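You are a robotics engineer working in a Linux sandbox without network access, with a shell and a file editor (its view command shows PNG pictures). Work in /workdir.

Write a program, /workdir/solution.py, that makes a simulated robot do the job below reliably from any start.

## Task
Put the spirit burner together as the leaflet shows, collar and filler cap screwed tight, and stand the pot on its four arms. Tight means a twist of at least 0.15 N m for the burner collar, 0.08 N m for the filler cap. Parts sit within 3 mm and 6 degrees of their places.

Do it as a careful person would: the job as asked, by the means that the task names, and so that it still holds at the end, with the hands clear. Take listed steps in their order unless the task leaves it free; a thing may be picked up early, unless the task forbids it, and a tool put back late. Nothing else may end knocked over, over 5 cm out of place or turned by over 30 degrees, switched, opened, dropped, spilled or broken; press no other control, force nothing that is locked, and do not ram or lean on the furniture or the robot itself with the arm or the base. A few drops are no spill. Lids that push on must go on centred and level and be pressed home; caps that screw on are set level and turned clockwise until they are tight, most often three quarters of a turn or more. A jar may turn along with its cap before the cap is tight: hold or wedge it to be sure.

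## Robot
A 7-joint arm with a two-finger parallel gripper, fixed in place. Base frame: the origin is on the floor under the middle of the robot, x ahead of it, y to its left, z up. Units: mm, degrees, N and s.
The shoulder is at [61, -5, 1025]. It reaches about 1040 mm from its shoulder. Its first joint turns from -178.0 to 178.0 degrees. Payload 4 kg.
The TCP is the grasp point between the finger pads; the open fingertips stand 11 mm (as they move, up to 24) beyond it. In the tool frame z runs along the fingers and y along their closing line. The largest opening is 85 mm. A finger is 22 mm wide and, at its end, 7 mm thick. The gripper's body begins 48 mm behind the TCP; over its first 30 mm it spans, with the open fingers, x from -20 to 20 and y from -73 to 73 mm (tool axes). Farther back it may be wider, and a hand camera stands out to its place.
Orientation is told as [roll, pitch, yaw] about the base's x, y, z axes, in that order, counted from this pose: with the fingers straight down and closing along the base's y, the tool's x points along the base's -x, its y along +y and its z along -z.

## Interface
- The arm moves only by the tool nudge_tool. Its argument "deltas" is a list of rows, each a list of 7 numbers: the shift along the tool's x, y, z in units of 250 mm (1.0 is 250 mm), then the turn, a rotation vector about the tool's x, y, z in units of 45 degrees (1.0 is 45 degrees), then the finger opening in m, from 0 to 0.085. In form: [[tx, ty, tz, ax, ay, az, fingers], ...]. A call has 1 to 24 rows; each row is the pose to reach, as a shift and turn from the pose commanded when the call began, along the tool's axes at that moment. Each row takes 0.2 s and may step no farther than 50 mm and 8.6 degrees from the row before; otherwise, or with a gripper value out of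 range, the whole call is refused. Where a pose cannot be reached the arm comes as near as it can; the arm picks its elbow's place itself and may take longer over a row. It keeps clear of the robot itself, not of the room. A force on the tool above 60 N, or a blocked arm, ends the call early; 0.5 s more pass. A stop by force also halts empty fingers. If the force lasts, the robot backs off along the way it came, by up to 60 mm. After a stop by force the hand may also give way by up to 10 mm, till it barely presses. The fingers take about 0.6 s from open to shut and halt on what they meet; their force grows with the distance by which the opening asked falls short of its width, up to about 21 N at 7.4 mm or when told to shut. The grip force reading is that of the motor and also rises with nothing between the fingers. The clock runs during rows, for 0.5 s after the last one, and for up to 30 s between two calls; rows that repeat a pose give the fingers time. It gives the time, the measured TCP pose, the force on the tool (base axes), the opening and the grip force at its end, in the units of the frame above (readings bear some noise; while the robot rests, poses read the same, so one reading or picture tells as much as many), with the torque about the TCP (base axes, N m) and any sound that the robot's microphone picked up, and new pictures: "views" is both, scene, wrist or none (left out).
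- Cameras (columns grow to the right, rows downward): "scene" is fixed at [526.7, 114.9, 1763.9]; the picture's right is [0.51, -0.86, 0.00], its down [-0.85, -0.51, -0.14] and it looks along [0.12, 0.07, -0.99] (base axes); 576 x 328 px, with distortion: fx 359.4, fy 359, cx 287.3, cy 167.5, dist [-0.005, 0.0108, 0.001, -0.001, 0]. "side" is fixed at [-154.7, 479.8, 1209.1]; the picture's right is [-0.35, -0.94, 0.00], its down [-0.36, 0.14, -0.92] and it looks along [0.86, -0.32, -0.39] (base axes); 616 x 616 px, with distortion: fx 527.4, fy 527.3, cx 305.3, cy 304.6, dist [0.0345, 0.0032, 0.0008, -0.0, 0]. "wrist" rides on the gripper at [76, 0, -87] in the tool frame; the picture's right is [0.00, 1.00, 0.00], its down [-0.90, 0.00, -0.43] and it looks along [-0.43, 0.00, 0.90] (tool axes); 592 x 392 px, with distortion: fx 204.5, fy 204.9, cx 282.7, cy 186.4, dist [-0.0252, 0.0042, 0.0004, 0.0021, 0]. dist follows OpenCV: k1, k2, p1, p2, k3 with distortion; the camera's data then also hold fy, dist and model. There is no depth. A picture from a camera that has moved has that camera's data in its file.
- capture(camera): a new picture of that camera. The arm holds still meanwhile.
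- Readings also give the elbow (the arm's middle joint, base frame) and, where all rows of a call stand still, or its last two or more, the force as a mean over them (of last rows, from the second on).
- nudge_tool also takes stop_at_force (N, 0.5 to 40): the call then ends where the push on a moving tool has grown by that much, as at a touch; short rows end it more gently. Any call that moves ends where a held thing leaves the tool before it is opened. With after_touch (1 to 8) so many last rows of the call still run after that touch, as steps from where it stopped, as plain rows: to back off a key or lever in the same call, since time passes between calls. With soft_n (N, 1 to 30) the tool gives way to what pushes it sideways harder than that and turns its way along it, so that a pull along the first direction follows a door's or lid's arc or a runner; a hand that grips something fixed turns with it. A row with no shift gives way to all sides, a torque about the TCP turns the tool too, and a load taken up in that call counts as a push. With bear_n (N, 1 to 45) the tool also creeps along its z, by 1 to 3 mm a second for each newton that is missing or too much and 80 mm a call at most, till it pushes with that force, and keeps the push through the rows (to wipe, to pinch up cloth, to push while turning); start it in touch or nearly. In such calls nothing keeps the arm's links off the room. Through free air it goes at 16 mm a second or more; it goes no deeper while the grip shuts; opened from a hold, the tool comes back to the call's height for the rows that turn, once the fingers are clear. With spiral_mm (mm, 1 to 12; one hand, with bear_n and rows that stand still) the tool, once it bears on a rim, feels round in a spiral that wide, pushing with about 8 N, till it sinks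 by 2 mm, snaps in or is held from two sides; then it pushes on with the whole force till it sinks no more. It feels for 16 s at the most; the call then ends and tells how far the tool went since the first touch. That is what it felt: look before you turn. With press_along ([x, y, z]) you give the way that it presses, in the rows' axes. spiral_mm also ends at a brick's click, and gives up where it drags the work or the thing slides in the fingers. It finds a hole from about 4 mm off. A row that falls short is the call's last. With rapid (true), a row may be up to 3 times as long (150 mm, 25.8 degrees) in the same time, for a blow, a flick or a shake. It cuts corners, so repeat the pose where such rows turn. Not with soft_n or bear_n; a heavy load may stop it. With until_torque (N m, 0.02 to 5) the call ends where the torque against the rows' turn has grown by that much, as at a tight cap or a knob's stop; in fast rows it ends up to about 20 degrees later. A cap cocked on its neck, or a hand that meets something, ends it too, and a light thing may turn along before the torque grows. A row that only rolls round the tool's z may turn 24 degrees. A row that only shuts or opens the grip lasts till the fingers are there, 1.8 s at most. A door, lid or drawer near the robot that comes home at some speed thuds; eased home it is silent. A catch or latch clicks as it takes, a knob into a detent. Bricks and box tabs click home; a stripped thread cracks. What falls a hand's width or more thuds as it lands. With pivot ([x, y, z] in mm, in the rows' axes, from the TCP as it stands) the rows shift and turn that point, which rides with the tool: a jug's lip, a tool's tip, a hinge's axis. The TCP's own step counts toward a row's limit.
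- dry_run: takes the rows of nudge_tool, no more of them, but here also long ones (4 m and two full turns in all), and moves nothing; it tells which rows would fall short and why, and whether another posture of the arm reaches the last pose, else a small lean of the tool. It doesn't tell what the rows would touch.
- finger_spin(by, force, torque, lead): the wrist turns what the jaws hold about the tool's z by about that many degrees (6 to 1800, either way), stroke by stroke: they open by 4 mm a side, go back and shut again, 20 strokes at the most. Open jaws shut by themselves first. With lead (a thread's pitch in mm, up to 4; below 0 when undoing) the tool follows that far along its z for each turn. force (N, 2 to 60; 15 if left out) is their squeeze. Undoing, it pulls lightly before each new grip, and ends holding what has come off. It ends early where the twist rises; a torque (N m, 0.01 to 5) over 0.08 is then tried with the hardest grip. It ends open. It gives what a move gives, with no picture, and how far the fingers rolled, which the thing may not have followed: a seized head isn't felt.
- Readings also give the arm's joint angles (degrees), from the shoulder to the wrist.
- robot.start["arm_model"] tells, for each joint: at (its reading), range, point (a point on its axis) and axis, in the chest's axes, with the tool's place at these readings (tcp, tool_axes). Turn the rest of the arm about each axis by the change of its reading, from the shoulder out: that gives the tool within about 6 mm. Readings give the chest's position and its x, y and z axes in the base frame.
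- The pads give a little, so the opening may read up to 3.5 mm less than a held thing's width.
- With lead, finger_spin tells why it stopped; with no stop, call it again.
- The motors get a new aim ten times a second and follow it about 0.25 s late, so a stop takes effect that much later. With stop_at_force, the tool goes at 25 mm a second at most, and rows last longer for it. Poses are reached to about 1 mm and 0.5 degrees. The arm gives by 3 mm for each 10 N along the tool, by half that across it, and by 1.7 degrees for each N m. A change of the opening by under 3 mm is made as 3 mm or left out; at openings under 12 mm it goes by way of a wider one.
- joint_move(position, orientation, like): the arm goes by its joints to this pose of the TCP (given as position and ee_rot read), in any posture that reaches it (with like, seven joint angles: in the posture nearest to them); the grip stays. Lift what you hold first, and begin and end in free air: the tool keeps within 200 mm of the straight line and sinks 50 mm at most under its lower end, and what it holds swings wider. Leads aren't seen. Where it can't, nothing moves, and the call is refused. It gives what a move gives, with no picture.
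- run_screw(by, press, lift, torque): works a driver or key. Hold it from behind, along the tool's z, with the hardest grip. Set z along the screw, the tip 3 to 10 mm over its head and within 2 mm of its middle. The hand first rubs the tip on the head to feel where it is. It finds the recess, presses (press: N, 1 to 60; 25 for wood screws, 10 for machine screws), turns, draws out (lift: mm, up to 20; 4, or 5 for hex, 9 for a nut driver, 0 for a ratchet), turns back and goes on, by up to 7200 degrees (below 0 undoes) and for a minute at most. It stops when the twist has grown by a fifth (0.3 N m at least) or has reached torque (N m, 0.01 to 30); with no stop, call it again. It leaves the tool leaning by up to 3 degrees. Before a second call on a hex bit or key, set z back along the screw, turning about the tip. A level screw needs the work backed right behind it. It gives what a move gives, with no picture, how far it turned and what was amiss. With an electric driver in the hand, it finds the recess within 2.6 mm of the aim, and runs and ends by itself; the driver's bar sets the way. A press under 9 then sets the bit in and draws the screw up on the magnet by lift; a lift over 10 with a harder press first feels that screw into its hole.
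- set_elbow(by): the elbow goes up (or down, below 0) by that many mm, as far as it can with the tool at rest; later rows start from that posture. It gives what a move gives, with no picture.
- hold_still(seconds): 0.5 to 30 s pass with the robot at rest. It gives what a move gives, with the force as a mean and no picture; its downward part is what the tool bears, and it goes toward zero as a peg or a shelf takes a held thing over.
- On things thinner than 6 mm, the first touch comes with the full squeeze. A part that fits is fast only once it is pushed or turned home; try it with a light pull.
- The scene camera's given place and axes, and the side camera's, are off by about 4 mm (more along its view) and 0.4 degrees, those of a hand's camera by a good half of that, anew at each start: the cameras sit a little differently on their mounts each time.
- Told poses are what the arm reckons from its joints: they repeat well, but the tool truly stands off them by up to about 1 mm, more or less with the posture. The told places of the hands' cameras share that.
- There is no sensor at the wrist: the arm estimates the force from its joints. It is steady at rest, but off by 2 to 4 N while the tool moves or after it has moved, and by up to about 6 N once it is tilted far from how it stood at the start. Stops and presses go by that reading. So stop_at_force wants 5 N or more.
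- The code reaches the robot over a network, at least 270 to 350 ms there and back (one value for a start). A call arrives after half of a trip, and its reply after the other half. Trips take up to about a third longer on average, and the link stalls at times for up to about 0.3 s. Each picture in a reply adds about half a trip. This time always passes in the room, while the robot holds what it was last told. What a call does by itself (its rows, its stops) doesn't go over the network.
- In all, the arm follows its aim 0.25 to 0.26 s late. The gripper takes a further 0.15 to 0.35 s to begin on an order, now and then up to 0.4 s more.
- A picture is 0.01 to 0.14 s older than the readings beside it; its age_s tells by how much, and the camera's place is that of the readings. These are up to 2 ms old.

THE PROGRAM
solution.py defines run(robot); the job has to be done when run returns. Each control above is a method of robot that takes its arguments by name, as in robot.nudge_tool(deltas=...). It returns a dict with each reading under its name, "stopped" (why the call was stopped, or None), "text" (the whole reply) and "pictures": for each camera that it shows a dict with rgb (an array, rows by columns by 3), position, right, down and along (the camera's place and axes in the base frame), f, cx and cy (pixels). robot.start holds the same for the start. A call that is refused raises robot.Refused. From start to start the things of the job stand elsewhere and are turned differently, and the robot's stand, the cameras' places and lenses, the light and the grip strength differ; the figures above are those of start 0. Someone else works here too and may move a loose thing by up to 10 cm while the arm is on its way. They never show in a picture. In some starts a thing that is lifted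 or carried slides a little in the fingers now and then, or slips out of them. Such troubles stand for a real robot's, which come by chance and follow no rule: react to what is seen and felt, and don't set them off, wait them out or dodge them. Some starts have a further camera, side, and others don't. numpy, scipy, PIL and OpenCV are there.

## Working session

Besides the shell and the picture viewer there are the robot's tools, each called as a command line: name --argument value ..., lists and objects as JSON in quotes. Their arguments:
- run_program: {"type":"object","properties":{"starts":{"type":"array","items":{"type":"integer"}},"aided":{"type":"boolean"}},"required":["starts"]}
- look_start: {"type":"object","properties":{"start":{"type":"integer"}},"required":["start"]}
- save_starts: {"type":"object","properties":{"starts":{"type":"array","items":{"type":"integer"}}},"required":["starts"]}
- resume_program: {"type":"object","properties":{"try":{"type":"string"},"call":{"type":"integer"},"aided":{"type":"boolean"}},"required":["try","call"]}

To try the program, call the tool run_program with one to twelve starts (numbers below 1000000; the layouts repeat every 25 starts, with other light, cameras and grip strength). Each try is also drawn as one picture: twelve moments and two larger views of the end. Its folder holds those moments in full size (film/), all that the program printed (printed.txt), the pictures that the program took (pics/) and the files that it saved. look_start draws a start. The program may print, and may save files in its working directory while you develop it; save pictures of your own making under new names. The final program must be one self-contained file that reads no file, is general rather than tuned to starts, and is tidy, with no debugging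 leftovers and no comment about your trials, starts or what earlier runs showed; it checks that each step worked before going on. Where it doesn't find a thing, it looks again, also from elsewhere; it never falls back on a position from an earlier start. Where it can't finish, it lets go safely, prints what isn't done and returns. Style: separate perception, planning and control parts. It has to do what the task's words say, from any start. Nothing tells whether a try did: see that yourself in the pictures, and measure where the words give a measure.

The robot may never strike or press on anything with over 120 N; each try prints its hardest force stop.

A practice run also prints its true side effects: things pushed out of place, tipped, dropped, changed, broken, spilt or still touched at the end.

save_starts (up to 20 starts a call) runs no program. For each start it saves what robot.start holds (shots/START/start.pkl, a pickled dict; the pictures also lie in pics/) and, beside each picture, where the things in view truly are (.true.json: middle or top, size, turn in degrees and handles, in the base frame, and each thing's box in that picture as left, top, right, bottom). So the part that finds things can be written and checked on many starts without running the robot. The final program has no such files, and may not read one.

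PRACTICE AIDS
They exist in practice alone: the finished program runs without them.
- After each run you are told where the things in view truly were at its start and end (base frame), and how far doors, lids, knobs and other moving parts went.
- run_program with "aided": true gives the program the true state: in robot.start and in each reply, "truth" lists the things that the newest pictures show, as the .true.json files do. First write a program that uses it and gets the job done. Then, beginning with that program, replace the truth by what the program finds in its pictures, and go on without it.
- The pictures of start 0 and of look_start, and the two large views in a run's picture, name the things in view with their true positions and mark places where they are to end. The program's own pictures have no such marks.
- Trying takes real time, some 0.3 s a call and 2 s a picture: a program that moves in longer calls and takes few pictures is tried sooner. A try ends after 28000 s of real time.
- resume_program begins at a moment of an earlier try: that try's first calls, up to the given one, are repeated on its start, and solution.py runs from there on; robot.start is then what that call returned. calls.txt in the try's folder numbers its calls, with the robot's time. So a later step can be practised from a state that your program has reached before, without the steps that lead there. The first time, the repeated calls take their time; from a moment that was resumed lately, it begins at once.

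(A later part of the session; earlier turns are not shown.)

```bash
cd /workdir; ls; wc -l src/*; cat dev/build.sh; cat src/1_geometry.py src/2_catalogue.py
```

```text
__pycache__
dev
pics
runs
shots
solution.py
src
start0
tmp
  274 src/1_geometry.py
  181 src/2_catalogue.py
  211 src/3_views.py
  391 src/4_finding.py
  412 src/5_planning.py
   91 src/7_control.py
  413 src/8_job.py
 1973 total
#!/bin/bash
cd /workdir; cat src/*.py $@ dev/hooks.py > solution.py; python3 -m py_compile solution.py
"""Puts the spirit burner together and stands the pot on it.

Parts: geometry, catalogue (what the things look like), perception, planning, control and the job.
Units are mm, degrees, N and N m; places are in the robot's base frame unless said otherwise.
"""
import collections
import contextlib
import functools
import itertools
from dataclasses import dataclass, field, replace

import cv2
import numpy as np
from scipy.spatial.transform import Rotation

# ======================================================================================
# Geometry
# ======================================================================================

X, Y, Z = np.eye(3)


def turn(vector):
    """The rotation matrix of a rotation vector."""
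    return cv2.Rodrigues(np.radians(np.asarray(vector, float)))[0]


def turn_vector(matrix):
    return Rotation.from_matrix(matrix).as_rotvec(degrees=True)


def turn_between(a, b):
    """The rotation vector of the shortest turn from direction a to direction b."""
    axis = np.cross(a, b)
    if norm(axis) < 1e-9:
        return np.zeros(3) if a @ b > 0 else 180 * unit(np.cross(a, X if abs(a[0]) < 0.9 else Y))
    return unit(axis) * angle_between(a, b)


def angle_between(a, b):
    return np.degrees(np.arctan2(norm(np.cross(a, b)), a @ b))


def norm(vectors):
    return np.linalg.norm(vectors, axis=-1)


def unit(vectors):
    return vectors / np.maximum(norm(vectors), 1e-12)[..., None]


def wrap(angle):
    return (angle + 180) % 360 - 180


def bearing(vector):
    return np.degrees(np.arctan2(vector[1], vector[0]))


def direction(angle):
    return np.array([np.cos(np.radians(angle)), np.sin(np.radians(angle)), 0])


def at_height(point, z):
    return np.array([point[0], point[1], z], float)


class Pose:
    """A rigid placement: position p and rotation matrix R."""

    def __init__(self, p=(0, 0, 0), R=np.eye(3)):
        self.p = np.array(p, float)
        self.R = R

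    def __matmul__(self, other):
        return Pose(self.p + self.R @ other.p, self.R @ other.R)

    def inverse(self):
        return Pose(-self.p @ self.R, self.R.T)

    def shifted(self, shift):
        return Pose(self.p + shift, self.R)

    def turned(self, vector, centre):
        matrix = turn(vector)
        return Pose(centre + matrix @ (self.p - centre), matrix @ self.R)

    def to_outer(self, points):
        return np.asarray(points) @ self.R.T + self.p

    def to_inner(self, points):
        return (np.asarray(points) - self.p) @ self.R

    @property
    def axis(self):
        return self.R[:, 2]

    @property
    def yaw(self):
        return bearing(self.R[:, 0])

    @property
    def tilt(self):
        return angle_between(self.axis, Z)


def upright(p, yaw=0):
    return Pose(p, turn(Z * yaw))


def along(start, end, spacing):
    """Evenly spread points between two ends."""
    count = int(np.clip(norm(end - start) / spacing, 2, 60))
    return start + (np.arange(count)[:, None] + 0.5) / count * (end - start)


class Lathe:
    """A turned solid. The (radius, height) profile runs up its outside and down its bore."""

    def __init__(self, profile, smooth=(), pose=Pose()):
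        self.pose = pose
        profile = np.array(profile, float)
        walls = np.c_[profile[:-1], profile[1:]]
        level = walls[:, 1] == walls[:, 3]
        self.flats, self.walls = walls[level], walls[~level]
        self.outer_walls = self.walls[self.walls[:, 3] > self.walls[:, 1]]
        points, tangents, corners = [], [], []
        for index, (r, z) in enumerate(profile):
            angles = np.linspace(0, 2 * np.pi, int(np.clip(3 * r, 24, 140)), endpoint=False)
            circle = np.c_[np.cos(angles), np.sin(angles), 0 * angles]
            corners.append(circle * r + Z * z)
            if r > 0 and index not in smooth:
                points.append(corners[-1])
                tangents.append(np.cross(Z, circle))
        self.rims = np.vstack(points), np.vstack(tangents)
        self.corners = np.vstack(corners)

    def edges(self, eye):
        """Points and tangents of the rims, and of the outline as seen from the eye."""
        points, tangents = [self.rims[0]], [self.rims[1]]
        for r0, z0, r1, z1 in self.outer_walls:
            cosine = (r0 + (r1 - r0) / (z1 - z0) * (eye[2] - z0)) / max(norm(eye[:2]), 1e-6)
            if z1 - z0 > 2.5 and abs(cosine) < 1:
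                for side in (-1, 1):
                    out = direction(bearing(eye) + side * np.degrees(np.arccos(cosine)))
                    start, end = out * r0 + Z * z0, out * r1 + Z * z1
                    points.append(along(start, end, 1.5))
                    tangents.append(np.tile(unit(end - start), (len(points[-1]), 1)))
        return np.vstack(points), np.vstack(tangents)

    def depth(self, eye, rays):
        """How far each ray runs before it meets the solid."""
        dx, dy, dz = rays.T[:, :, None]
        with np.errstate(all="ignore"):
            r0, z0, r1, _ = self.flats.T
            t = (z0 - eye[2]) / dz
            r = np.hypot(eye[0] + t * dx, eye[1] + t * dy)
            hits = [np.where(((r - r0) * (r - r1) <= 0) & (t > 0), t, np.inf)]
            r0, z0, r1, z1 = self.walls.T
            slope = (r1 - r0) / (z1 - z0)
            radius = r0 + slope * (eye[2] - z0)
            a = dx ** 2 + dy ** 2 - (slope * dz) ** 2
            b = eye[0] * dx + eye[1] * dy - radius * slope * dz
            root = np.sqrt(b * b - a * (eye[:2] @ eye[:2] - radius ** 2) - 1e-4)
            for t in ((-b - root) / a, (-b + root) / a):
                z = eye[2] + t * dz
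                hits.append(np.where(((z - z0) * (z - z1) <= 0) & (t > 0), t, np.inf))
        return np.hstack(hits).min(1)

    def distance(self, points):
        """Signed distance to the solid, its bore counting as filled."""
        r, z = norm(points[:, :2])[:, None], points[:, 2:]
        r0, z0, r1, z1 = self.outer_walls.T
        out = r - r0 - (r1 - r0) * np.clip((z - z0) / (z1 - z0), 0, 1)
        beyond = np.maximum(z0 - z, z - z1)
        return np.where((out > 0) & (beyond > 0), np.hypot(out, beyond), np.maximum(out, beyond)).min(1)


class Prism:
    """A convex (x, z) outline drawn out along y. One that is not solid is a mere drawing."""

    def __init__(self, outline, half_width, pose=Pose(), solid=True):
        self.pose, self.solid = pose, solid
        outline = cv2.convexHull(np.array(outline, np.float32))[:, 0].astype(float)
        ring = np.insert(outline, 1, 0, axis=1)
        sides = np.roll(ring, -1, 0) - ring
        normals = unit(np.cross(Y, sides))
        self.normals = np.vstack([normals, Y, -Y])
        self.offsets = np.r_[(normals * ring).sum(1), half_width, half_width]
        half = Y * half_width
        self.corners = np.vstack([ring - half, ring + half])
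        self.lines = [line for a, b in zip(ring, ring + sides)
                      for line in ((a - half, b - half), (a + half, b + half), (a - half, a + half))]

    def rims(self):
        points = [along(start, end, 2) for start, end in self.lines]
        return np.vstack(points), np.vstack([np.tile(unit(p[1] - p[0]), (len(p), 1)) for p in points])

    def edges(self, eye):
        return self.rims

    def depth(self, eye, rays):
        slopes = rays @ self.normals.T
        with np.errstate(all="ignore"):
            t = (self.offsets - 0.02 - self.normals @ eye) / slopes
        enter = np.where(slopes < 0, t, -np.inf).max(1)
        leave = np.where(slopes >= 0, t, np.inf).min(1)
        return np.where(self.solid & (enter < leave) & (enter > 0), enter, np.inf)

    def distance(self, points):
        return (points @ self.normals.T - self.offsets).max(1)


def block(x0, x1, half_width, z0, z1, pose=Pose(), solid=True):
    return Prism([(x0, z0), (x1, z0), (x1, z1), (x0, z1)], half_width, pose, solid)


class Shape:
    """Some solids that together make one thing."""

    def __init__(self, *solids):
        self.solids = solids
        self.corners = np.vstack([s.pose.to_outer(s.corners) for s in solids])
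        self.middle = (self.corners.min(0) + self.corners.max(0)) / 2
        self.radius = norm(self.corners - self.middle).max()
        self.heart = (solids[0].corners.min(0) + solids[0].corners.max(0)) / 2

    def skin(self):
        """Points spread over the shape."""
        return np.vstack([self.edges(1000 * side)[0][::3] for side in (X, Y)])

    def edges(self, eye):
        found = [(s.pose, *s.edges(s.pose.to_inner(eye))) for s in self.solids]
        return (np.vstack([pose.to_outer(points) for pose, points, _ in found]),
                np.vstack([tangents @ pose.R.T for pose, _, tangents in found]))

    def depth(self, eye, rays):
        return np.min([s.depth(s.pose.to_inner(eye), rays @ s.pose.R) for s in self.solids], axis=0)

    def distance(self, points):
        return np.min([s.distance(s.pose.to_inner(points)) for s in self.solids], axis=0)


@dataclass(eq=False)
class Body:
    """A shape at a pose."""
    shape: Shape
    pose: Pose

    @property
    def middle(self):
        return self.pose.to_outer(self.shape.middle)

    @property
    def corners(self):
        return self.pose.to_outer(self.shape.corners)

    def hides(self, eye, points):
        """Which of the points lie behind this body as seen from the eye."""
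        eye, points = self.pose.to_inner(eye), self.pose.to_inner(points)
        lengths, rays = norm(points - eye), unit(points - eye)
        hidden = norm(np.cross(rays, self.shape.middle - eye)) < self.shape.radius
        if hidden.any():
            hidden[hidden] = self.shape.depth(eye, rays[hidden]) < lengths[hidden] - 0.4
        return hidden

    def gap(self, points, limit):
        """The least distance from the points to this body, up to a limit."""
        near = points[norm(points - self.middle) < self.shape.radius + limit]
        return min(limit, self.shape.distance(self.pose.to_inner(near)).min()) if len(near) else limit


# ======================================================================================
# Catalogue: the things of the job and the robot's hand. Each thing's origin is at its foot.
# ======================================================================================

PEG = np.array([43.0, 0, 0])
FILLER = np.array([0, -43.0, 0])
SOCKET_BEARINGS = (45, 135, 225, 315)
SOCKET_RADIUS = 66.0
BOARD_HALF = np.array([270.0, 150.0])
BOARD_THICKNESS = 12.0
TANK_RADIUS = 81.2
TANK_TOP = 34.0
THREAD_LEAD = 1.5
THREAD_DEPTH = 4.4

TANK = Shape(
    Lathe([(82, 0), (TANK_RADIUS, 7.2), (55, 2), (55, 31), (54, 32), (25.4, 32.4), (23.4, 37), (10.4, 37),
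           (9.7, 47.7), (7.4, 47.9), (7.4, 10), (0, 10)], smooth=(0, 3, 10)),
    Lathe([(5.8, 32), (5.2, 43), (3.4, 43.2), (0, 43.2)], pose=Pose(FILLER)),
    Lathe([(6.5, 32), (6.5, 41), (5.1, 46), (0, 46)], smooth=(1,), pose=Pose(PEG)),
    *[block(56.6, 75.3, 5.3, 2, 36, upright((0, 0, 0), b)) for b in SOCKET_BEARINGS],
    *[block(58.5, 73.5, 3.5, 10, 36, upright((0, 0, 0), b), solid=False) for b in SOCKET_BEARINGS])
WICK = Shape(Lathe([(0, 0), (6, 0), (6, 42), (5.3, 42), (5.3, 49), (4.3, 50), (0, 50)], smooth=(4,)))
WICK_END = Shape(Lathe([(0, 42), (5.3, 42), (5.3, 50), (0, 50)]))
SEAL = Shape(Lathe([(6.5, 0), (10.5, 0), (10.5, 4), (6.5, 4), (6.5, 0)], smooth=(4,)))
COLLAR = Shape(Lathe([(11, 0), (16, 0), (16, 18), (6.4, 18), (6.4, 14), (11, 14), (11, 0)], smooth=(5, 6)))
CROWN = Shape(Lathe([(6.6, 0), (13.4, 0), (13.5, 13), (6.6, 9), (6.6, 0)], smooth=(4,)))
CAP = Shape(Lathe([(6.5, 0), (10.5, 0), (10.5, 19), (10, 19.6), (0, 19.6)], smooth=(2,)))
GUARD = Shape(Lathe([(0, 0), (29, 0), (29, 38), (25.8, 38), (25.8, 0.1), (0, 0.1)], smooth=(4,)))
SNUFFER = Shape(Lathe([(8.5, 0), (10.2, 0), (10.2, 18), (3.5, 27), (3.5, 30), (6.6, 30), (6.6, 38), (5.5, 40),
                       (0, 40)], smooth=(3, 4, 6)))
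POT_ARM = Shape(block(-5.9, 5.9, 1.9, 0, 63.5), Prism([(-5.9, 63.5), (5.9, 63.5), (45.9, 68.7), (45.9, 75), (-5.9, 75)], 1.9))
POT = Shape(
    Lathe([(0, 0), (29.5, 0), (31, 4), (24.7, 47.5), (26.3, 64), (27.8, 66), (25.5, 66.2), (23.7, 47.5), (29, 2), (0, 2)],
          smooth=(1, 3, 4, 7, 8)),
    Lathe([(2.9, 0), (2.9, 21), (5.8, 21), (5.8, 82), (0, 82)], smooth=(0,), pose=Pose((24, 0, 49.8), turn(Y * 70.8))))
POT_MOUTH = Shape(Lathe([(0, 66), (25.5, 66), (25.5, 66.3), (0, 66.3)]))
WICK_BLOCK = Shape(block(-18, 18, 18, 0, 20))
RACK = Shape(block(-72, 72, 22, 0, 25))
BOARD = Shape(block(-BOARD_HALF[0], BOARD_HALF[0], BOARD_HALF[1], -BOARD_THICKNESS, 0))


def likely(*margins):
    return np.clip(0.5 + np.min(margins, axis=0) / 0.15, 0, 1)


# How well a pixel fits a colour, from its redness r, yellowness y and brightness v: logarithms, 0 for the board.
COLOURS = {
    "red": lambda r, y, v: likely(r - 0.42, 0.25 * r + 0.1 - y),
    "copper": lambda r, y, v: likely(r - 0.35 * y - 0.2, y - 0.25 * r - 0.06),
    "brass": lambda r, y, v: likely(y - r - 0.28, r + 0.1),
    "wood": lambda r, y, v: likely(r - 0.1, 0.42 - r, y - 0.15, 0.28 + r - y),
    "grey": lambda r, y, v: likely(0.12 - abs(r), 0.15 - abs(y), v + 0.6, 0.35 - v),
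    "dark": lambda r, y, v: likely(0.17 - abs(r), 0.22 - abs(y), (-0.36 - v) / 2),
    "white": lambda r, y, v: likely(0.2 - abs(r), 0.35 - abs(y), (v - 0.25) / 2),
    "steel": lambda r, y, v: likely(0.17 - abs(r), 0.25 - abs(y), (abs(v) - 0.25) / 2),
}


def attitudes(*tilts, about=Y):
    """Rotations that tilt a thing and then turn it round the vertical, from pairs of a tilt and a count."""
    return [turn(Z * 360 * k / count) @ turn(about * tilt) for tilt, count in tilts for k in range(count)]


ANY_TILT = attitudes((0, 1), (30, 8), (60, 12), (92, 16), (120, 12), (150, 8), (180, 1))
ON_EDGE = [attitude @ turn(Y * pitch) for pitch in range(0, 360, 20)
           for attitude in attitudes((0, 18), (30, 15), (-30, 15), (60, 9), (-60, 9), about=X)]


@dataclass(eq=False)
class Hold:
    """A way to grip a part: the pads press on a line through a centre, from any of some closing directions."""
    closings: list
    line: np.ndarray
    centre: np.ndarray
    length: float
    width: float
    depth: float
    plate: bool = False


def by_side(low, high, tips, width, closings=range(0, 360, 15)):
    """A hold on the side between two heights, best with the fingertips at a third."""
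    middle = (low + high) / 2
    return Hold([direction(c) for c in closings], Z, Z * middle, high - low, width, middle - tips)


def by_ends(height, diameter):
    return Hold([Z, -Z], -X, Z * height / 2, diameter, height, diameter / 4)


@dataclass(eq=False)
class Thing:
    """A loose thing. A part has a seat in the tank's frame; on its way down it may catch at two heights, its rims.
    It topples from the tilt tipping; a part without one stands only in a holder."""
    name: str
    shape: Shape
    colour: str
    holds: tuple = ()
    seat: Pose = None
    rims: tuple = ()
    torque: float = 0
    keyed: bool = False
    reversible: bool = False
    tipping: float = 0
    blank: Shape = None
    attitudes: list = field(default_factory=lambda: ANY_TILT)


TUBE = Thing("wick tube", WICK, "steel", (by_side(22, 42, 35.5, 12), by_ends(50, 12)), Pose(Z * 14), (48, 48))
ARM_HOLDS = (
    by_side(51, 75, 53, 4, (90, 270)), Hold([X, -X], Z, Z * 48, 20, 12, 8, plate=True),
    by_side(28, 52, 30, 4, (90, 270)), Hold([X, -X], Z, Z * 28, 20, 12, 8, plate=True),
    Hold([Y, -Y], X, X * 30 + Z * 71, 24, 4, 10), Hold([Z, -Z], X, X * 30 + Z * 70, 20, 10, 8, plate=True),
    by_side(2, 26, 4, 4, (90, 270)), Hold([X, -X], Z, Z * 8, 16, 12, 8, plate=True),
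    Hold([X, -X], Z, X * 20 + Z * 72, 6, 51.8, 10, plate=True), Hold([Z, -Z], X, Z * 37.5, 12, 75, 6, plate=True))
ARMS = [Thing(f"pot arm {number}", POT_ARM, "dark", ARM_HOLDS,
              upright(direction(socket) * SOCKET_RADIUS + Z * 14, socket + 180), (36, 36), keyed=True,
              attitudes=attitudes((90, 24), (-90, 24), about=X))
        for number, socket in enumerate(SOCKET_BEARINGS, 1)]
PARTS = [
    TUBE,
    Thing("fibre seal", SEAL, "red", (by_side(0, 4, 0.8, 21),), Pose(Z * 48), (64, 56), reversible=True, tipping=79),
    Thing("burner collar", COLLAR, "brass", (by_side(0, 18, 7, 31.5), by_ends(18, 32)), Pose(Z * 38), (64, 48),
          torque=0.24, tipping=60),
    Thing("flame crown", CROWN, "dark", (by_side(0, 13, 3, 27), by_ends(13, 26)), Pose(Z * 56), (64, 64), tipping=60),
    Thing("filler cap", CAP, "red", (by_side(0, 19.6, 8, 21), by_ends(19.6, 21)), Pose(FILLER + Z * 32.6), (44, 43),
          torque=0.14, tipping=46),
    Thing("wind guard", GUARD, "steel", (by_side(10, 38, 24, 58), by_ends(38, 58)), Pose(Z * 32), (70, 37),
          reversible=True, tipping=55),
    Thing("copper snuffer", SNUFFER, "copper", (by_side(0, 18, 8, 21), by_ends(40, 12)), Pose(PEG + Z * 32), (47, 46),
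          tipping=30),
    *ARMS,
    Thing("pot", POT, "copper", (by_side(34, 66, 34, 55), by_side(62, 66, 56, 55)), Pose(Z * 88), (96, 96),
          keyed=True, tipping=40, blank=POT_MOUTH,
          attitudes=attitudes((0, 72)) + attitudes((95, 30), (-95, 30), about=X)),
]
# Each holder with the parts that it may hold, and its slots.
HOLDERS = {
    Thing("arm rack", RACK, "wood", rims=(25, 25), keyed=True, attitudes=attitudes((0, 36))[:18]):
        (ARMS, [[upright((x, 0, 5), yaw) @ Pose(R=turn(Y * 2)) for yaw in (90, -90)] for x in (-57, -19, 19, 57)]),
    Thing("wick block", WICK_BLOCK, "wood", rims=(20, 20), keyed=True, attitudes=attitudes((0, 24))[:6]):
        ([TUBE], [[Pose(Z * 5)]]),
}

FULL_OPENING = 85.0
PAD_HALF_WIDTH = 11.0
PAD_LENGTH = 37.5
UPPER_ARM, FOREARM, WRIST_LENGTH = 420.8, 314.4, 309.5
SHOULDER = np.array([60.0, 0, 1025])
CAMERA_MOUNT = Pose((75.7, 0, -87), turn(Y * -25.53) @ turn(Z * 90))
FINGER_FRAMES = [upright((0, 0, 0), side) for side in (90, -90)]
HAND_BODY = (
    block(35, 80, 46, -172, -143), block(-55, -30, 17, -127, -88),
    Prism([(66, -88), (88, -78), (98, -103), (76, -115), (35, -128), (35, -118)], 14),
    Lathe([(0, -355), *[(46, z) for z in range(-355, -190, 20)], (42, -170), (38, -140), (38, -110), (0, -110)]))


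def tip_reach(opening):
    """How far the fingertips stand beyond the TCP."""
    return np.interp(opening, (0, 12, 21, 32, 45, 60, 72, 85), (24, 24, 23.8, 23.1, 21.5, 18.6, 15.5, 11.1))


def pads(opening):
    tip = tip_reach(opening)
    half = [(PAD_HALF_WIDTH, tip - PAD_LENGTH), (PAD_HALF_WIDTH, tip - 3.7), (PAD_HALF_WIDTH - 2.5, tip)]
    outline = [(side * x, z) for x, z in half for side in (1, -1)]
    return [Prism(outline, 3.35, Pose(Y * side * (opening / 2 + 3.45))) for side in (1, -1)]


@functools.cache
def fingers(opening):
    """The pads, the links that carry them and the palm."""
    tip, y = tip_reach(opening), opening / 2
    links = [([(y + 7, tip - 4), (y + 12, tip - 7), (y + 14, tip - 36), (y + 7, tip - 38)], 8),
             ([(y + 2, tip - 39), (y + 14, tip - 32), (y + 32, tip - 46), (69, -66), (69, -96), (y + 2, tip - 50)], 14),
             ([(y + 2, tip - 40), (y + 12, tip - 37), (y + 15, tip - 46), (19, -82), (6, -74)], 20)]
    return Shape(*pads(opening), *[Prism(*link, frame) for link in links for frame in FINGER_FRAMES],
                 block(-34, 34, 42, -105, -64))
```

```bash
cd /workdir; cat src/3_views.py src/4_finding.py
```

```text
# ======================================================================================
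# Perception: pictures, and fitting shapes to their edges
# ======================================================================================

BOARD_GREY = 128
FIXED = 1e-3
SLIDING = (20, 20, FIXED, FIXED, FIXED, FIXED)
STANDING = (20, 20, FIXED, FIXED, FIXED, 20)
LEVEL = (20, 20, 20, FIXED, FIXED, 20)
FREE = (20, 20, 20, 30, 30, 30)


class Mount:
    """Where the hand's camera sits on the tool, and the gains that make the board read a mid grey."""

    def __init__(self):
        self.pose = CAMERA_MOUNT
        self.gains = np.ones(3)


class View:
    """A picture with its camera: a fixed one, or the hand's if the tool's pose is given."""

    def __init__(self, picture, mount=None, tool=None, opening=None):
        self.rgb = np.asarray(picture["rgb"])[..., :3]
        self.focal = np.array([picture["f"], picture.get("fy", picture["f"])])
        self.centre = np.array([picture["cx"], picture["cy"]])
        self.distortion = np.array(picture.get("dist", np.zeros(5)), float)
        self.tool, self.opening, self.mount = tool, opening, mount or Mount()
        if tool is None:
            axes = np.transpose([picture["right"], picture["down"], picture["along"]])
            self.mount.pose = Pose(picture["position"], Rotation.from_matrix(axes).as_matrix())
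        self.hand = [] if tool is None else [Body(fingers(round(opening)), tool)]

    @property
    def camera(self):
        return self.mount.pose if self.tool is None else self.tool @ self.mount.pose

    def raw(self):
        return self.rgb.astype(np.float32)

    def colours(self, pixels):
        """The balanced colours at an array of pixels."""
        grid = pixels.reshape(len(pixels), -1, 2).astype(np.float32)
        found = cv2.remap(self.raw, grid, None, cv2.INTER_CUBIC, borderMode=cv2.BORDER_REPLICATE)
        return found.reshape(*pixels.shape[:-1], 3) * self.mount.gains

    def likeness(self, colour, pixels):
        """How well the picture fits a colour at an array of pixels."""
        logs = np.log((np.maximum(self.colours(pixels), 0) + 8) / (BOARD_GREY + 8))
        return COLOURS[colour](logs[..., 0] - logs[..., 1], logs[..., 1] - logs[..., 2], logs.max(-1))

    def uncovered(self, bodies, pixels):
        """1 at the pixels that are in the picture and show neither the hand nor one of the bodies, else 0."""
        mask = np.ones(self.rgb.shape[:2], np.uint8)
        for body in (*self.hand, *bodies):
            for solid in body.shape.solids:
                outline = cv2.convexHull(self.project((body.pose @ solid.pose).to_outer(solid.corners)).astype(np.int32))
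                cv2.fillConvexPoly(mask, outline, 0)
        return cv2.remap(cv2.erode(mask, None), pixels.astype(np.float32), None, cv2.INTER_NEAREST)

    def project(self, points):
        seen = self.camera.to_inner(points)
        x, y = np.clip(seen[..., :2] / np.maximum(seen[..., 2:], 1e-3), -3, 3).T
        k1, k2, p1, p2, k3 = self.distortion
        r = x * x + y * y
        radial = 1 + r * (k1 + r * (k2 + r * k3))
        bent = np.array([x * radial + 2 * p1 * x * y + p2 * (r + 2 * x * x),
                         y * radial + 2 * p2 * x * y + p1 * (r + 2 * y * y)])
        return bent.T * self.focal + self.centre

    def rays(self, pixels):
        flat = ((np.asarray(pixels, float) - self.centre) / self.focal).reshape(-1, 1, 2)
        straight = cv2.undistortPoints(flat, np.eye(3), self.distortion)[:, 0]
        return unit(np.c_[straight, np.ones(len(straight))]) @ self.camera.R.T

    def on_level(self, pixels, z):
        """Where the pixels' rays meet the level z."""
        eye, rays = self.camera.p, self.rays(pixels)
        return eye + rays * ((z - eye[2]) / np.minimum(rays[:, 2], -0.05))[:, None]

    def contains(self, pixels, margin=4):
        return ((pixels > margin) & (pixels < np.array(self.rgb.shape[1::-1]) - 1 - margin)).all(-1)

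    def scale(self, point):
        """Pixels for each mm at a point."""
        return self.focal[0] / max(self.camera.to_inner(point)[2], 1)


@dataclass
class Edges:
    """A body's visible edges in a view: points in its own frame, their pixels and the ways across them."""
    points: np.ndarray
    pixels: np.ndarray
    normals: np.ndarray


def visible_edges(view, body, others=()):
    eye = view.camera.p
    points, tangents = body.shape.edges(body.pose.to_inner(eye))
    places = body.pose.to_outer(points)
    seen = view.contains(view.project(places))
    for blocker in (body, *view.hand, *others):
        seen[seen] = ~blocker.hides(eye, places[seen])
    pixels = view.project(places[seen])
    ways = unit(view.project(places[seen] + 0.1 * tangents[seen] @ body.pose.R.T) - pixels)
    return Edges(points[seen], pixels, np.c_[ways[:, 1], -ways[:, 0]])


def nearest_steps(view, edges, reach):
    """The offsets in pixels to the likeliest colour step across each edge point, and how clear that step is."""
    if not len(edges.pixels):
        return np.zeros(0), np.zeros(0)
    offsets = np.arange(-reach - 1.25, reach + 1.3, 0.5)
    across = edges.pixels[:, None] + offsets[:, None] * edges.normals[:, None]
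    ways = edges.normals[:, None, ::-1] * (-1, 1)
    colours = sum(view.colours(across + k * ways) for k in (-1, 0, 1)) / 3
    steps = norm(colours[:, 3:] + colours[:, 2:-1] - colours[:, 1:-2] - colours[:, :-3]) / 2
    offsets = (offsets[3:] + offsets[:-3])[1:-1] / 2
    before, here, after = steps[:, :-2], steps[:, 1:-1], steps[:, 2:]
    likelihood = ((here >= before) & (here > after)) * np.sqrt(here) * np.exp(-(offsets / reach) ** 2 / 0.72)
    best = np.arange(len(steps)), likelihood.argmax(1)
    fraction = (before - after)[best] / np.minimum((before - 2 * here + after)[best], -1e-6)
    return offsets[best[1]] + np.clip(fraction, -1, 1) / 4, (likelihood[best] > 0) * np.clip((here[best] - 4) / 16, 0, 1)


def edge_equations(view, body, edges, targets):
    """The misses in pixels, and how they change with the body's pose and with the camera's mount."""
    places, camera = body.pose.to_outer(edges.points), view.camera
    seen = camera.to_inner(places)
    sideways = edges.normals * view.focal / seen[:, 2:]
    pull = np.c_[sideways, -(sideways * seen[:, :2]).sum(1) / seen[:, 2]] @ camera.R.T
    by_body = np.c_[pull, np.radians(np.cross(places - body.middle, pull))]
    tool = np.eye(3) if view.tool is None else view.tool.R
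    by_mount = -np.c_[pull @ tool, np.radians(np.cross(places - camera.p, pull)) @ tool]
    return ((view.project(places) - targets) * edges.normals).sum(1), by_body, by_mount


def fit(body, views, slack, reaches=(5, 4, 3, 2, 2), others=(), axes=np.eye(3), mount=None):
    """Moves a body till its edges lie on those in the views.

    slack tells how far it may well shift along and turn about the axes. With a mount, that is fitted too, and the
    finger pads, whose place on the tool is known, help with it.
    """
    frame = np.kron(np.eye(2), axes)
    stiffness = np.diag(np.r_[slack, [3 if mount else FIXED] * 3, [0.3 if mount else FIXED] * 3] ** -2.0)
    moved = np.zeros(12)
    sightings = [(view, body) for view in views]
    if mount:
        sightings += [(view, Body(Shape(*pads(view.opening)), view.tool)) for view in views[-2:]]
    for reach in reaches:
        matches = []
        for view, seen in sightings:
            edges = visible_edges(view, seen, others)
            offsets, weights = nearest_steps(view, edges, reach)
            matches.append((view, seen, edges, edges.pixels + offsets[:, None] * edges.normals, weights))
        for _ in range(3):
            matrix, vector = stiffness.copy(), -stiffness @ moved
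            for view, seen, edges, targets, weights in matches:
                misses, by_body, by_mount = edge_equations(view, seen, edges, targets)
                slopes = np.c_[by_body @ frame * (seen is body), by_mount]
                weighted = slopes.T * weights / (1 + (misses / max(0.4, reach / 4)) ** 2)
                matrix += weighted @ slopes
                vector -= weighted @ misses
            step = np.linalg.solve(matrix, vector)
            moved += step
            body.pose = body.pose.turned(axes @ step[3:6], body.middle).shifted(axes @ step[:3])
            if mount:
                mount.pose = mount.pose.turned(step[9:], mount.pose.p).shifted(step[6:9])
    return body


def edges_shown(body, views, others=()):
    """For each visible edge point of a body, how well the views show it, from 0 to 1."""
    steps = [nearest_steps(view, visible_edges(view, body, others), 2) for view in views]
    return np.concatenate([weights * np.exp(-(offsets / 1.2) ** 2) for offsets, weights in steps])


def edge_support(body, views, others=()):
    """The share of a body's visible edges that the views show."""
    shown = edges_shown(body, views, others)
    return shown.sum() / max(len(shown), 30)


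def colour_support(body, colour, views, others=()):
    """How well the views show a colour on what is to be seen of a body."""
    shown = []
    for view in views:
        eye, radius = view.camera.p, body.shape.radius
        facing = Pose(body.middle, turn(turn_between(Z, body.middle - eye)))
        rays = unit(facing.to_outer(grid(radius, radius, radius / 20)).reshape(-1, 3) - eye)
        depths = body.shape.depth(body.pose.to_inner(eye), rays @ body.pose.R)
        points = eye + (rays * depths[:, None])[depths < np.inf]
        seen = view.contains(view.project(points))
        for blocker in (*view.hand, *others):
            seen &= ~blocker.hides(eye, points)
        if seen.any():
            shown.extend(view.likeness(colour, view.project(points[seen])))
    return np.sum(shown) / max(len(shown), 30)


def best_shown(bodies, views, others=()):
    return max(bodies, key=lambda body: edge_support(body, views, others))


def swung(body, angles):
    """The body turned about its own axis by each of the angles."""
    return [Body(body.shape, body.pose @ upright(0 * Z, angle)) for angle in angles]


# ======================================================================================
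# Perception: finding things
# ======================================================================================


@dataclass
class Berth:
    """Where a part is let down on a host: its pose there, and the first and last heights at which it may catch."""
    host: Body
    seat: Pose
    entry: float
    rim: float


class Bench:
    """What is known of the workplace: the board, the tank, the loose things and the parts on the tank."""

    def __init__(self):
        self.board = self.tank = None
        self.loose = {}
        self.stowed = set()
        self.seated = {}

    def things(self):
        return {**self.loose, **{part: Body(part.shape, self.tank.pose @ pose) for part, pose in self.seated.items()}}

    def bodies(self, without=None):
        return [self.tank, *[body for thing, body in self.things().items() if thing is not without]]

    def alike(self, thing):
        """The other bodies that have this thing's colour."""
        colours = ("steel", "dark") if thing.colour == "steel" else (thing.colour,)
        found = [body for other, body in self.things().items() if other is not thing and other.colour in colours]
        return found + [self.tank] * (thing.colour in ("brass", "wood"))

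    def seat(self, part):
        return Berth(self.tank, part.seat, *part.rims)

    def holder(self, part):
        """The body of the holder that a part stands in, if it does."""
        holders = [self.loose[holder] for holder, (parts, _) in HOLDERS.items() if part in parts and holder in self.loose]
        return holders[0] if holders and part in self.stowed else None

    def free_slots(self, part):
        """The berths in the holder that takes this kind of part."""
        taken = [self.loose[other].pose.p for other in self.stowed if other is not part]
        return [Berth(self.loose[holder], pose, *holder.rims)
                for holder, (parts, slots) in HOLDERS.items() if part in parts and holder in self.loose
                for slot in slots for pose in slot
                if all(norm(self.loose[holder].pose.to_outer(pose.p) - place) > 15 for place in taken)]

    @property
    def level(self):
        return self.board.pose.p[2]

    def beyond(self, points):
        """How far the points lie outside the board's edge."""
        return (np.abs(self.board.pose.to_inner(points)[..., :2]) - BOARD_HALF).max(-1)

    def over_tank(self, point):
        return norm(self.tank.pose.to_inner(point)[:2]) < TANK_RADIUS

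    def ground(self, points, margin=0):
        return self.level - BOARD_THICKNESS * (self.beyond(points) > margin)

    def unrest(self, thing, body):
        """How far a body is from lying at rest: sunk into the ground, or hovering clear of everything."""
        points = body.pose.to_outer(body.shape.skin)
        sunk = (self.ground(points, -4) - points[:, 2]).max()
        gaps = [other.gap(points, 30) for other in self.bodies(thing)]
        return max(sunk, min((points[:, 2] - self.ground(points, 4)).min(), *gaps))


def grid(half_x, half_y, cell):
    """Points of the plane z = 0, in rows along x."""
    x, y = np.meshgrid(*[np.arange(-(half // cell), half // cell + 1) * cell for half in (half_x, half_y)])
    return np.dstack([x, y, 0 * x])


def overhead(views, colour, points, covers=()):
    """How well a grid of points fits a colour: the mean of the views, where near ones count most."""
    total, weight = 0, 1e-12
    for view in views:
        pixels = view.project(points)
        nearness = view.uncovered((), pixels) / norm(points - view.camera.p) ** 4
        total = total + nearness * view.likeness(colour, pixels) * view.uncovered(covers, pixels)
        weight = weight + nearness
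    return (total / weight).astype(np.float32)


def ring_round(centre):
    """Points on the board just outside the tank."""
    return centre + (TANK_RADIUS + 14) * np.array([[direction(angle) for angle in range(0, 360, 4)]])


def spot_tank(view):
    """The tank's rough place: a round brass patch on plain grey, as far off as its size tells."""
    pixels = np.dstack(np.meshgrid(*map(np.arange, view.rgb.shape[1::-1])))
    brass = (view.likeness("brass", pixels) > 0.5).astype(np.uint8)
    brass = cv2.morphologyEx(cv2.morphologyEx(brass, cv2.MORPH_CLOSE, None), cv2.MORPH_OPEN, None)
    eye, best, found = view.camera.p, 0.55, None
    for contour in cv2.findContours(brass, cv2.RETR_EXTERNAL, cv2.CHAIN_APPROX_NONE)[0]:
        if cv2.contourArea(contour) < 600 or not view.contains(contour, 1).all():
            continue
        outline = view.on_level(contour[:, 0], eye[2] - 100)[:, :2].astype(np.float32)
        centre, radius = cv2.minEnclosingCircle(outline)
        roundness = cv2.contourArea(cv2.convexHull(outline)) / (np.pi * radius ** 2)
        place = eye + (np.r_[centre, eye[2] - 100] - eye) * TANK_RADIUS / radius - Z * 6
        disc = place + grid(55, 55, 4)
        ring = np.log(view.colours(view.project(ring_round(place)))[0].clip(0) + 8)
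        cast = np.median(ring, axis=0)
        plain = np.mean(np.ptp(ring - cast, axis=1) < 0.15) * (np.ptp(cast) < 0.45)
        score = roundness ** 2 * np.sqrt(plain * view.likeness("brass", view.project(disc)).mean())
        if score > best:
            best, found = score, place
    return found


def balance(view, place):
    """Sets the camera's gains by the board round the tank."""
    view.mount.gains = view.mount.gains * BOARD_GREY / np.median(view.colours(view.project(ring_round(place)))[0], axis=0)


def find_tank(place, views, mount=None):
    """The tank near a place: first its round body, then its sockets, then the peg and the filler neck."""
    tank = Body(Shape(TANK.solids[0]), Pose(place))
    fit(tank, views, LEVEL if mount else SLIDING, (14, 12, 10, 8, 6, 5, 4), mount=mount)
    for yaws in (range(0, 90, 3), range(0, 360, 90)):
        tank = best_shown(swung(Body(TANK, tank.pose), yaws), views)
        fit(tank, views, LEVEL if mount else STANDING, (8, 6, 5, 4, 3, 2, 2), mount=mount)
    return tank


def track_tank(pose, views, others):
    """The tank, which may have slid or turned somewhat from a pose."""
    centred = fit(Body(Shape(TANK.solids[0]), pose), views, SLIDING, (12, 9, 6, 4), others)
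    guesses = Body(TANK, pose), best_shown(swung(Body(TANK, centred.pose), range(-30, 31, 3)), views, others)
    return best_shown([fit(guess, views, STANDING, others=others) for guess in guesses], views, others)


def find_board(views, tank):
    """The grey rectangle that the tank stands on."""
    cell = 5
    points = tank.pose.p + grid(500, 500, cell)
    grey = overhead(views, "grey", points)
    window, best = grid(350, 350, cell), []
    for yaw in range(0, 180, 2):
        outside = (np.abs(upright(-Z, yaw).to_inner(window)[..., :2]) - BOARD_HALF).max(-1)
        kernel = np.select([outside < -25, outside < 0, outside < 25], [0.2, 1, -1]).astype(np.float32)
        scores = cv2.matchTemplate(grey - 0.5, kernel, cv2.TM_CCORR)
        _, score, _, (column, row) = cv2.minMaxLoc(scores)
        best.append((score, upright(points[row + len(window) // 2, column + len(window) // 2], yaw)))
    return fit(Body(BOARD, max(best, key=lambda entry: entry[0])[1]), views, STANDING, (8, 6, 4, 3), [tank])


def blobs(thing, views, bench, floor, height, size, surround):
    """The points of a floor over which, at a height, a patch of the thing's colour and of a size stands out from its
    surround; the clearest first."""
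    cell = norm(floor[0, 1, :2] - floor[0, 0, :2])
    likeness = overhead(views, thing.colour, floor + Z * height, bench.alike(thing))
    if thing.colour == "wood":
        likeness *= bench.beyond(floor) < -3
    narrow, wide = (cv2.GaussianBlur(likeness, (0, 0), spread / cell) for spread in (size, 3 * size))
    response = (narrow - surround * wide) * np.interp(bench.beyond(floor), (25, 90), (1, 0.3))
    peaks = (response == cv2.dilate(response, np.ones((9, 9)))) & (response > 0.01)
    return floor[peaks][np.argsort(-response[peaks])]


def spots(thing, views, bench):
    """The places where a thing may be, on the ground or on the burner, the likeliest first."""
    height, size = min(thing.shape.middle[2], 20), 0.45 * min(thing.shape.radius, 65)
    ground = bench.board.pose.to_outer(grid(*(BOARD_HALF + 90), 2))
    ground[..., 2] = bench.ground(ground)
    top = bench.tank.pose.to_outer(grid(120, 120, 2) + Z * TANK_TOP)
    # Of a standing tube it is the wick that stands out.
    sieves = [(height, size, 2), (48, 4, 1.5) if thing is TUBE else (height, size, 1)]
    ranked = [entry for sieve in sieves for entry in enumerate(blobs(thing, views, bench, ground, *sieve)[:5])]
    for floor in (top, top + Z * 20):
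        raised = [place for place in blobs(thing, views, bench, floor, *sieves[1]) if bench.over_tank(place)]
        ranked += enumerate(raised[:1], 1)
    places = []
    for _, place in sorted(ranked, key=lambda entry: entry[0]):
        if all(norm(place - other) > 8 for other in places):
            places.append(place)
    return [place + Z * height for place in places[:9]]


class Patch:
    """A square of one view round a place, for laying a thing's outline over its colour."""

    HALF = 20

    def __init__(self, view, thing, place, shifts, covers):
        self.eye, self.blank = view.camera.p, thing.blank
        cell = thing.shape.radius / (self.HALF - 5)
        frame = Pose(place, turn(turn_between(Z, place - self.eye)))
        margin = int(norm(shifts).max() / cell) + 1
        points = frame.to_outer(grid(self.HALF + margin, self.HALF + margin, 1) * cell)
        pixels = view.project(points)
        self.known = view.uncovered(covers, pixels).astype(np.float32)
        self.likeness = (view.likeness(thing.colour, pixels) * self.known).astype(np.float32)
        self.rays = unit(points[margin:-margin, margin:-margin] - self.eye)
        self.offsets = ((shifts @ frame.R)[None, :, :2] / cell + margin).astype(np.float32)

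    def overlap(self, body):
        """For each shift of the body, what its outline shares with the colour, and what the two cover together."""
        sight = body.pose.to_inner(self.eye), self.rays.reshape(-1, 3) @ body.pose.R
        inside = body.shape.depth(*sight) < (self.blank.depth(*sight) if self.blank else np.inf)
        inside = inside.reshape(self.rays.shape[:2]).astype(np.float32)
        border = cv2.dilate(inside, None, iterations=5) - inside
        shared = cv2.matchTemplate(self.likeness, inside, cv2.TM_CCORR)
        seen = cv2.matchTemplate(0.2 + 0.8 * self.known, inside, cv2.TM_CCORR)
        joint = seen + cv2.matchTemplate(self.likeness, border, cv2.TM_CCORR)
        return np.array([cv2.remap(table, self.offsets, None, cv2.INTER_LINEAR)[0] for table in (shared, joint)])


def sketches(thing, place, views, bench):
    """The thing in its attitudes, each shifted to where it best covers its colour, with that share; best first."""
    step = 1.2 + thing.shape.radius / 15
    shifts = np.array(list(itertools.product(range(-6, 7), repeat=3))) * step
    patches = [Patch(view, thing, place, shifts, bench.alike(thing)) for view in views]
    ground = bench.ground(place + shifts, -8) - shifts[:, 2]

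    def sketch(attitude):
        body = Body(thing.shape, Pose(place - attitude @ thing.shape.heart, attitude))
        shared, joint = sum(patch.overlap(body) for patch in patches)
        sunk = ground - body.corners[:, 2].min()
        shares = shared / joint - 0.03 * np.maximum(sunk - step, 0) - 0.002 * np.maximum(-sunk - BOARD_THICKNESS, 0)
        body.pose = body.pose.shifted(shifts[shares.argmax()])
        return shares.max(), body

    def ranked(entries):
        return sorted(entries, key=lambda entry: -entry[0])

    found = ranked(map(sketch, thing.attitudes))
    if thing in ARMS:
        found = ranked(found + list(map(sketch, ON_EDGE)))[:12]
        for angle in (12, -12, 6, -6):
            found = [ranked([entry, *[sketch(turn(axis * angle) @ entry[1].pose.R) for axis in (X, Y, Z)]])[0] for entry in found]
    return ranked(found)


def traces(thing, place, views, bench):
    """The thing lying on the ground in all directions, each shifted to where the views show most of its edges; best
    first. This serves for bare steel, which mirrors the board."""
    shifts = grid(36, 36, 2.4).reshape(-1, 3)

    def steps(view, body):
        edges = visible_edges(view, body)
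        pixels = edges.pixels[::4] + (view.project(body.middle + shifts) - view.project(body.middle))[:, None]
        across, lengthwise = (norm(view.colours(pixels + way) - view.colours(pixels - way))
                              for way in (1.3 * edges.normals[::4], edges.normals[::4, ::-1] * (-1.3, 1.3)))
        return np.clip((across - lengthwise) / 25, -0.3, 1) * view.uncovered(bench.bodies(thing), pixels)

    found = []
    for attitude in attitudes((90, 36))[:18]:
        body = Body(thing.shape, Pose(place - attitude @ thing.shape.heart, attitude))
        body.pose = body.pose.shifted(Z * (bench.ground(place) - body.corners[:, 2].min()))
        scores = np.hstack([steps(view, body) for view in views]).mean(1)
        found.append((scores.max(), Body(thing.shape, body.pose.shifted(shifts[scores.argmax()]))))
    return [body for _, body in sorted(found, key=lambda entry: -entry[0])]


def wick_up(body, views):
    """The tube's body, turned end for end if the views show the wick at its other end."""
    poses = body.pose, body.pose.turned(body.pose.R[:, 0] * 180, body.middle)
    return Body(body.shape, max(poses, key=lambda pose: colour_support(Body(WICK_END, pose), "white", views)))


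def recognise(thing, place, views, bench):
    """The thing near a place as it lies there, with how well its colour and its edges agree with the views."""
    others = [bench.board, *bench.bodies(thing)]
    ranked = sketches(thing, place, views, bench)
    finalists = ranked[:8] + [entry for entry in ranked[8:] if entry[1].pose.tilt % 180 < 1 and not thing.keyed]
    if thing.colour == "steel":
        finalists += [(0.9 * ranked[0][0], body) for body in traces(thing, place, views, bench)[:3]]
    results = []
    for share, body in finalists:
        fit(body, views, LEVEL if thing in HOLDERS else FREE, (6, 4, 3, 2), others)
        share -= 0.05 * max(0, bench.unrest(thing, body) - 4)
        results.append((share, body, edges_shown(body, views, others)))
    count = max(len(shown) for _, _, shown in results) + 1
    share, body, _ = max(results, key=lambda entry: entry[0] + 2 * (entry[2] - 0.45).sum() / count)
    if thing is TUBE:
        body = wick_up(body, views)
    settle(thing, body, views, bench)
    return body, share, edge_support(body, views, others)


def settle(thing, body, views, bench):
    """Refines a body's pose. One that is nearly level and nearly on the ground is taken to stand there."""
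    others = [bench.board, *bench.bodies(thing)]
    fit(body, views, FREE, (3, 2, 2), others)
    if thing.reversible and body.pose.tilt > 90:
        body.pose = body.pose.turned(body.pose.R[:, 0] * 180, body.middle)
    if not thing.keyed:
        body.pose = Pose(body.pose.p, turn(Z * bearing(body.pose.axis)) @ turn(Y * body.pose.tilt))
    normal = body.pose.R[:, 1] if thing in ARMS else body.pose.axis
    level = [axis for axis in (Z, -Z) if angle_between(normal, axis) < 10]
    if level:
        standing = Body(body.shape, body.pose.turned(turn_between(normal, level[0]), body.middle))
        floating = standing.corners[:, 2].min() - bench.ground(body.middle)
        if abs(floating) < 4:
            body.pose = standing.pose.shifted(-Z * floating)
            fit(body, views, STANDING if thing.keyed else SLIDING, (3, 2, 2), others)


def still_shown(body, views):
    """How well the views show a body standing about where it stood."""
    return edge_support(fit(Body(body.shape, body.pose), views, STANDING), views)


def nearest_views(views, place, count=4):
    """The views that show a place from nearest."""
    seeing = [view for view in views if view.uncovered((), view.project(place + grid(20, 20, 20))).all()]
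    return sorted(seeing, key=lambda view: norm(view.camera.p - place))[:count]


def search(thing, views, bench, rejected=()):
    """The body that is likeliest to be this thing anywhere on or by the board, or None."""
    best, found = 0.6, None
    for place in spots(thing, views, bench):
        near = nearest_views(views, place)
        if not near:
            continue
        body, share, support = recognise(thing, place, near, bench)
        doubts = sum(norm(body.middle - other) < 20 for other in rejected) + (len(near) == 1)
        score = share + support - max(0, bench.beyond(body.middle) - 30) / 200 - 0.2 * doubts
        if score > best and not any(other.gap(body.pose.to_outer([thing.shape.heart]), 0) < -2 for other in bench.bodies(thing)):
            best, found = score, body
        if best > 1.3:
            break
    return found


def is_there(thing, body, views, others):
    """Whether the views show a thing as this body, by its edges and its colour."""
    support = edge_support(body, views, others)
    return support > 0.42 and support + colour_support(body, thing.colour, views, others) > 0.72


def fit_stowed(part, pose, views, others):
    """A part that stands in a slot. A flat one counts as not leaning sideways: held so, it would jam."""
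    slack = 3, 3, 0.3, FIXED if part.keyed else 1.5, 1.5, 1.5
    return fit(Body(part.shape, pose), views, slack, (4, 3, 2, 2), others, pose.R)


def occupant(part, holder, slot, views, bench):
    """The part as it stands in a holder's slot, or None if the slot is empty."""
    near = nearest_views(views, holder.pose.to_outer(slot[0].p), 5)
    others = bench.bodies(part)
    body = best_shown([fit_stowed(part, holder.pose @ pose, near, others) for pose in slot], near, others)
    return body if near and is_there(part, body, near, others) else None


def take_stock(views, bench, rejected):
    """Finds the holders and all parts that are not yet on the tank."""
    bench.loose, bench.stowed = {}, set()
    for thing, (parts, slots) in HOLDERS.items():
        holder = search(thing, views, bench)
        if holder is None:
            continue
        bench.loose[thing] = holder
        wanted = [part for part in parts if part not in bench.seated]
        for slot in slots:
            body = occupant(wanted[0], holder, slot, views, bench) if wanted else None
            if body is not None:
                bench.stowed.add(wanted[0])
                bench.loose[wanted.pop(0)] = body
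    for part in sorted(PARTS, key=lambda part: (part is TUBE or part in ARMS, -part.shape.radius)):
        if part not in bench.seated and part not in bench.loose:
            body = search(part, views, bench, rejected[part])
            if body is not None:
                bench.loose[part] = body


def slide(shape, held, view):
    """How far a gripped shape has slid down from its pose in the tool's frame: 0 unless the view clearly shows it."""
    def shown(drop):
        return edge_support(Body(shape, (view.tool @ held).shifted(-Z * drop)), [view]) + 0.15 * (drop == 0)

    return max([0, *range(2, 13)], key=shown)


def off_seat(part, views, bench):
    """A part as it is seen about its seat: the body, how far and how much turned it is from there, and how well it shows."""
    others, seat = bench.bodies(part), Body(part.shape, bench.tank.pose @ part.seat)
    body = fit(Body(part.shape, seat.pose), views, (4, 4, 6, 3, 3, FIXED), others=others)
    if part.keyed:
        body = fit(best_shown(swung(body, range(-12, 13)), views, others), views, (4, 4, 6, 3, 3, 3), others=others)
    return body, body.middle - seat.middle, norm(turn_vector(body.pose.R @ seat.pose.R.T)), edge_support(body, views, others)
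```

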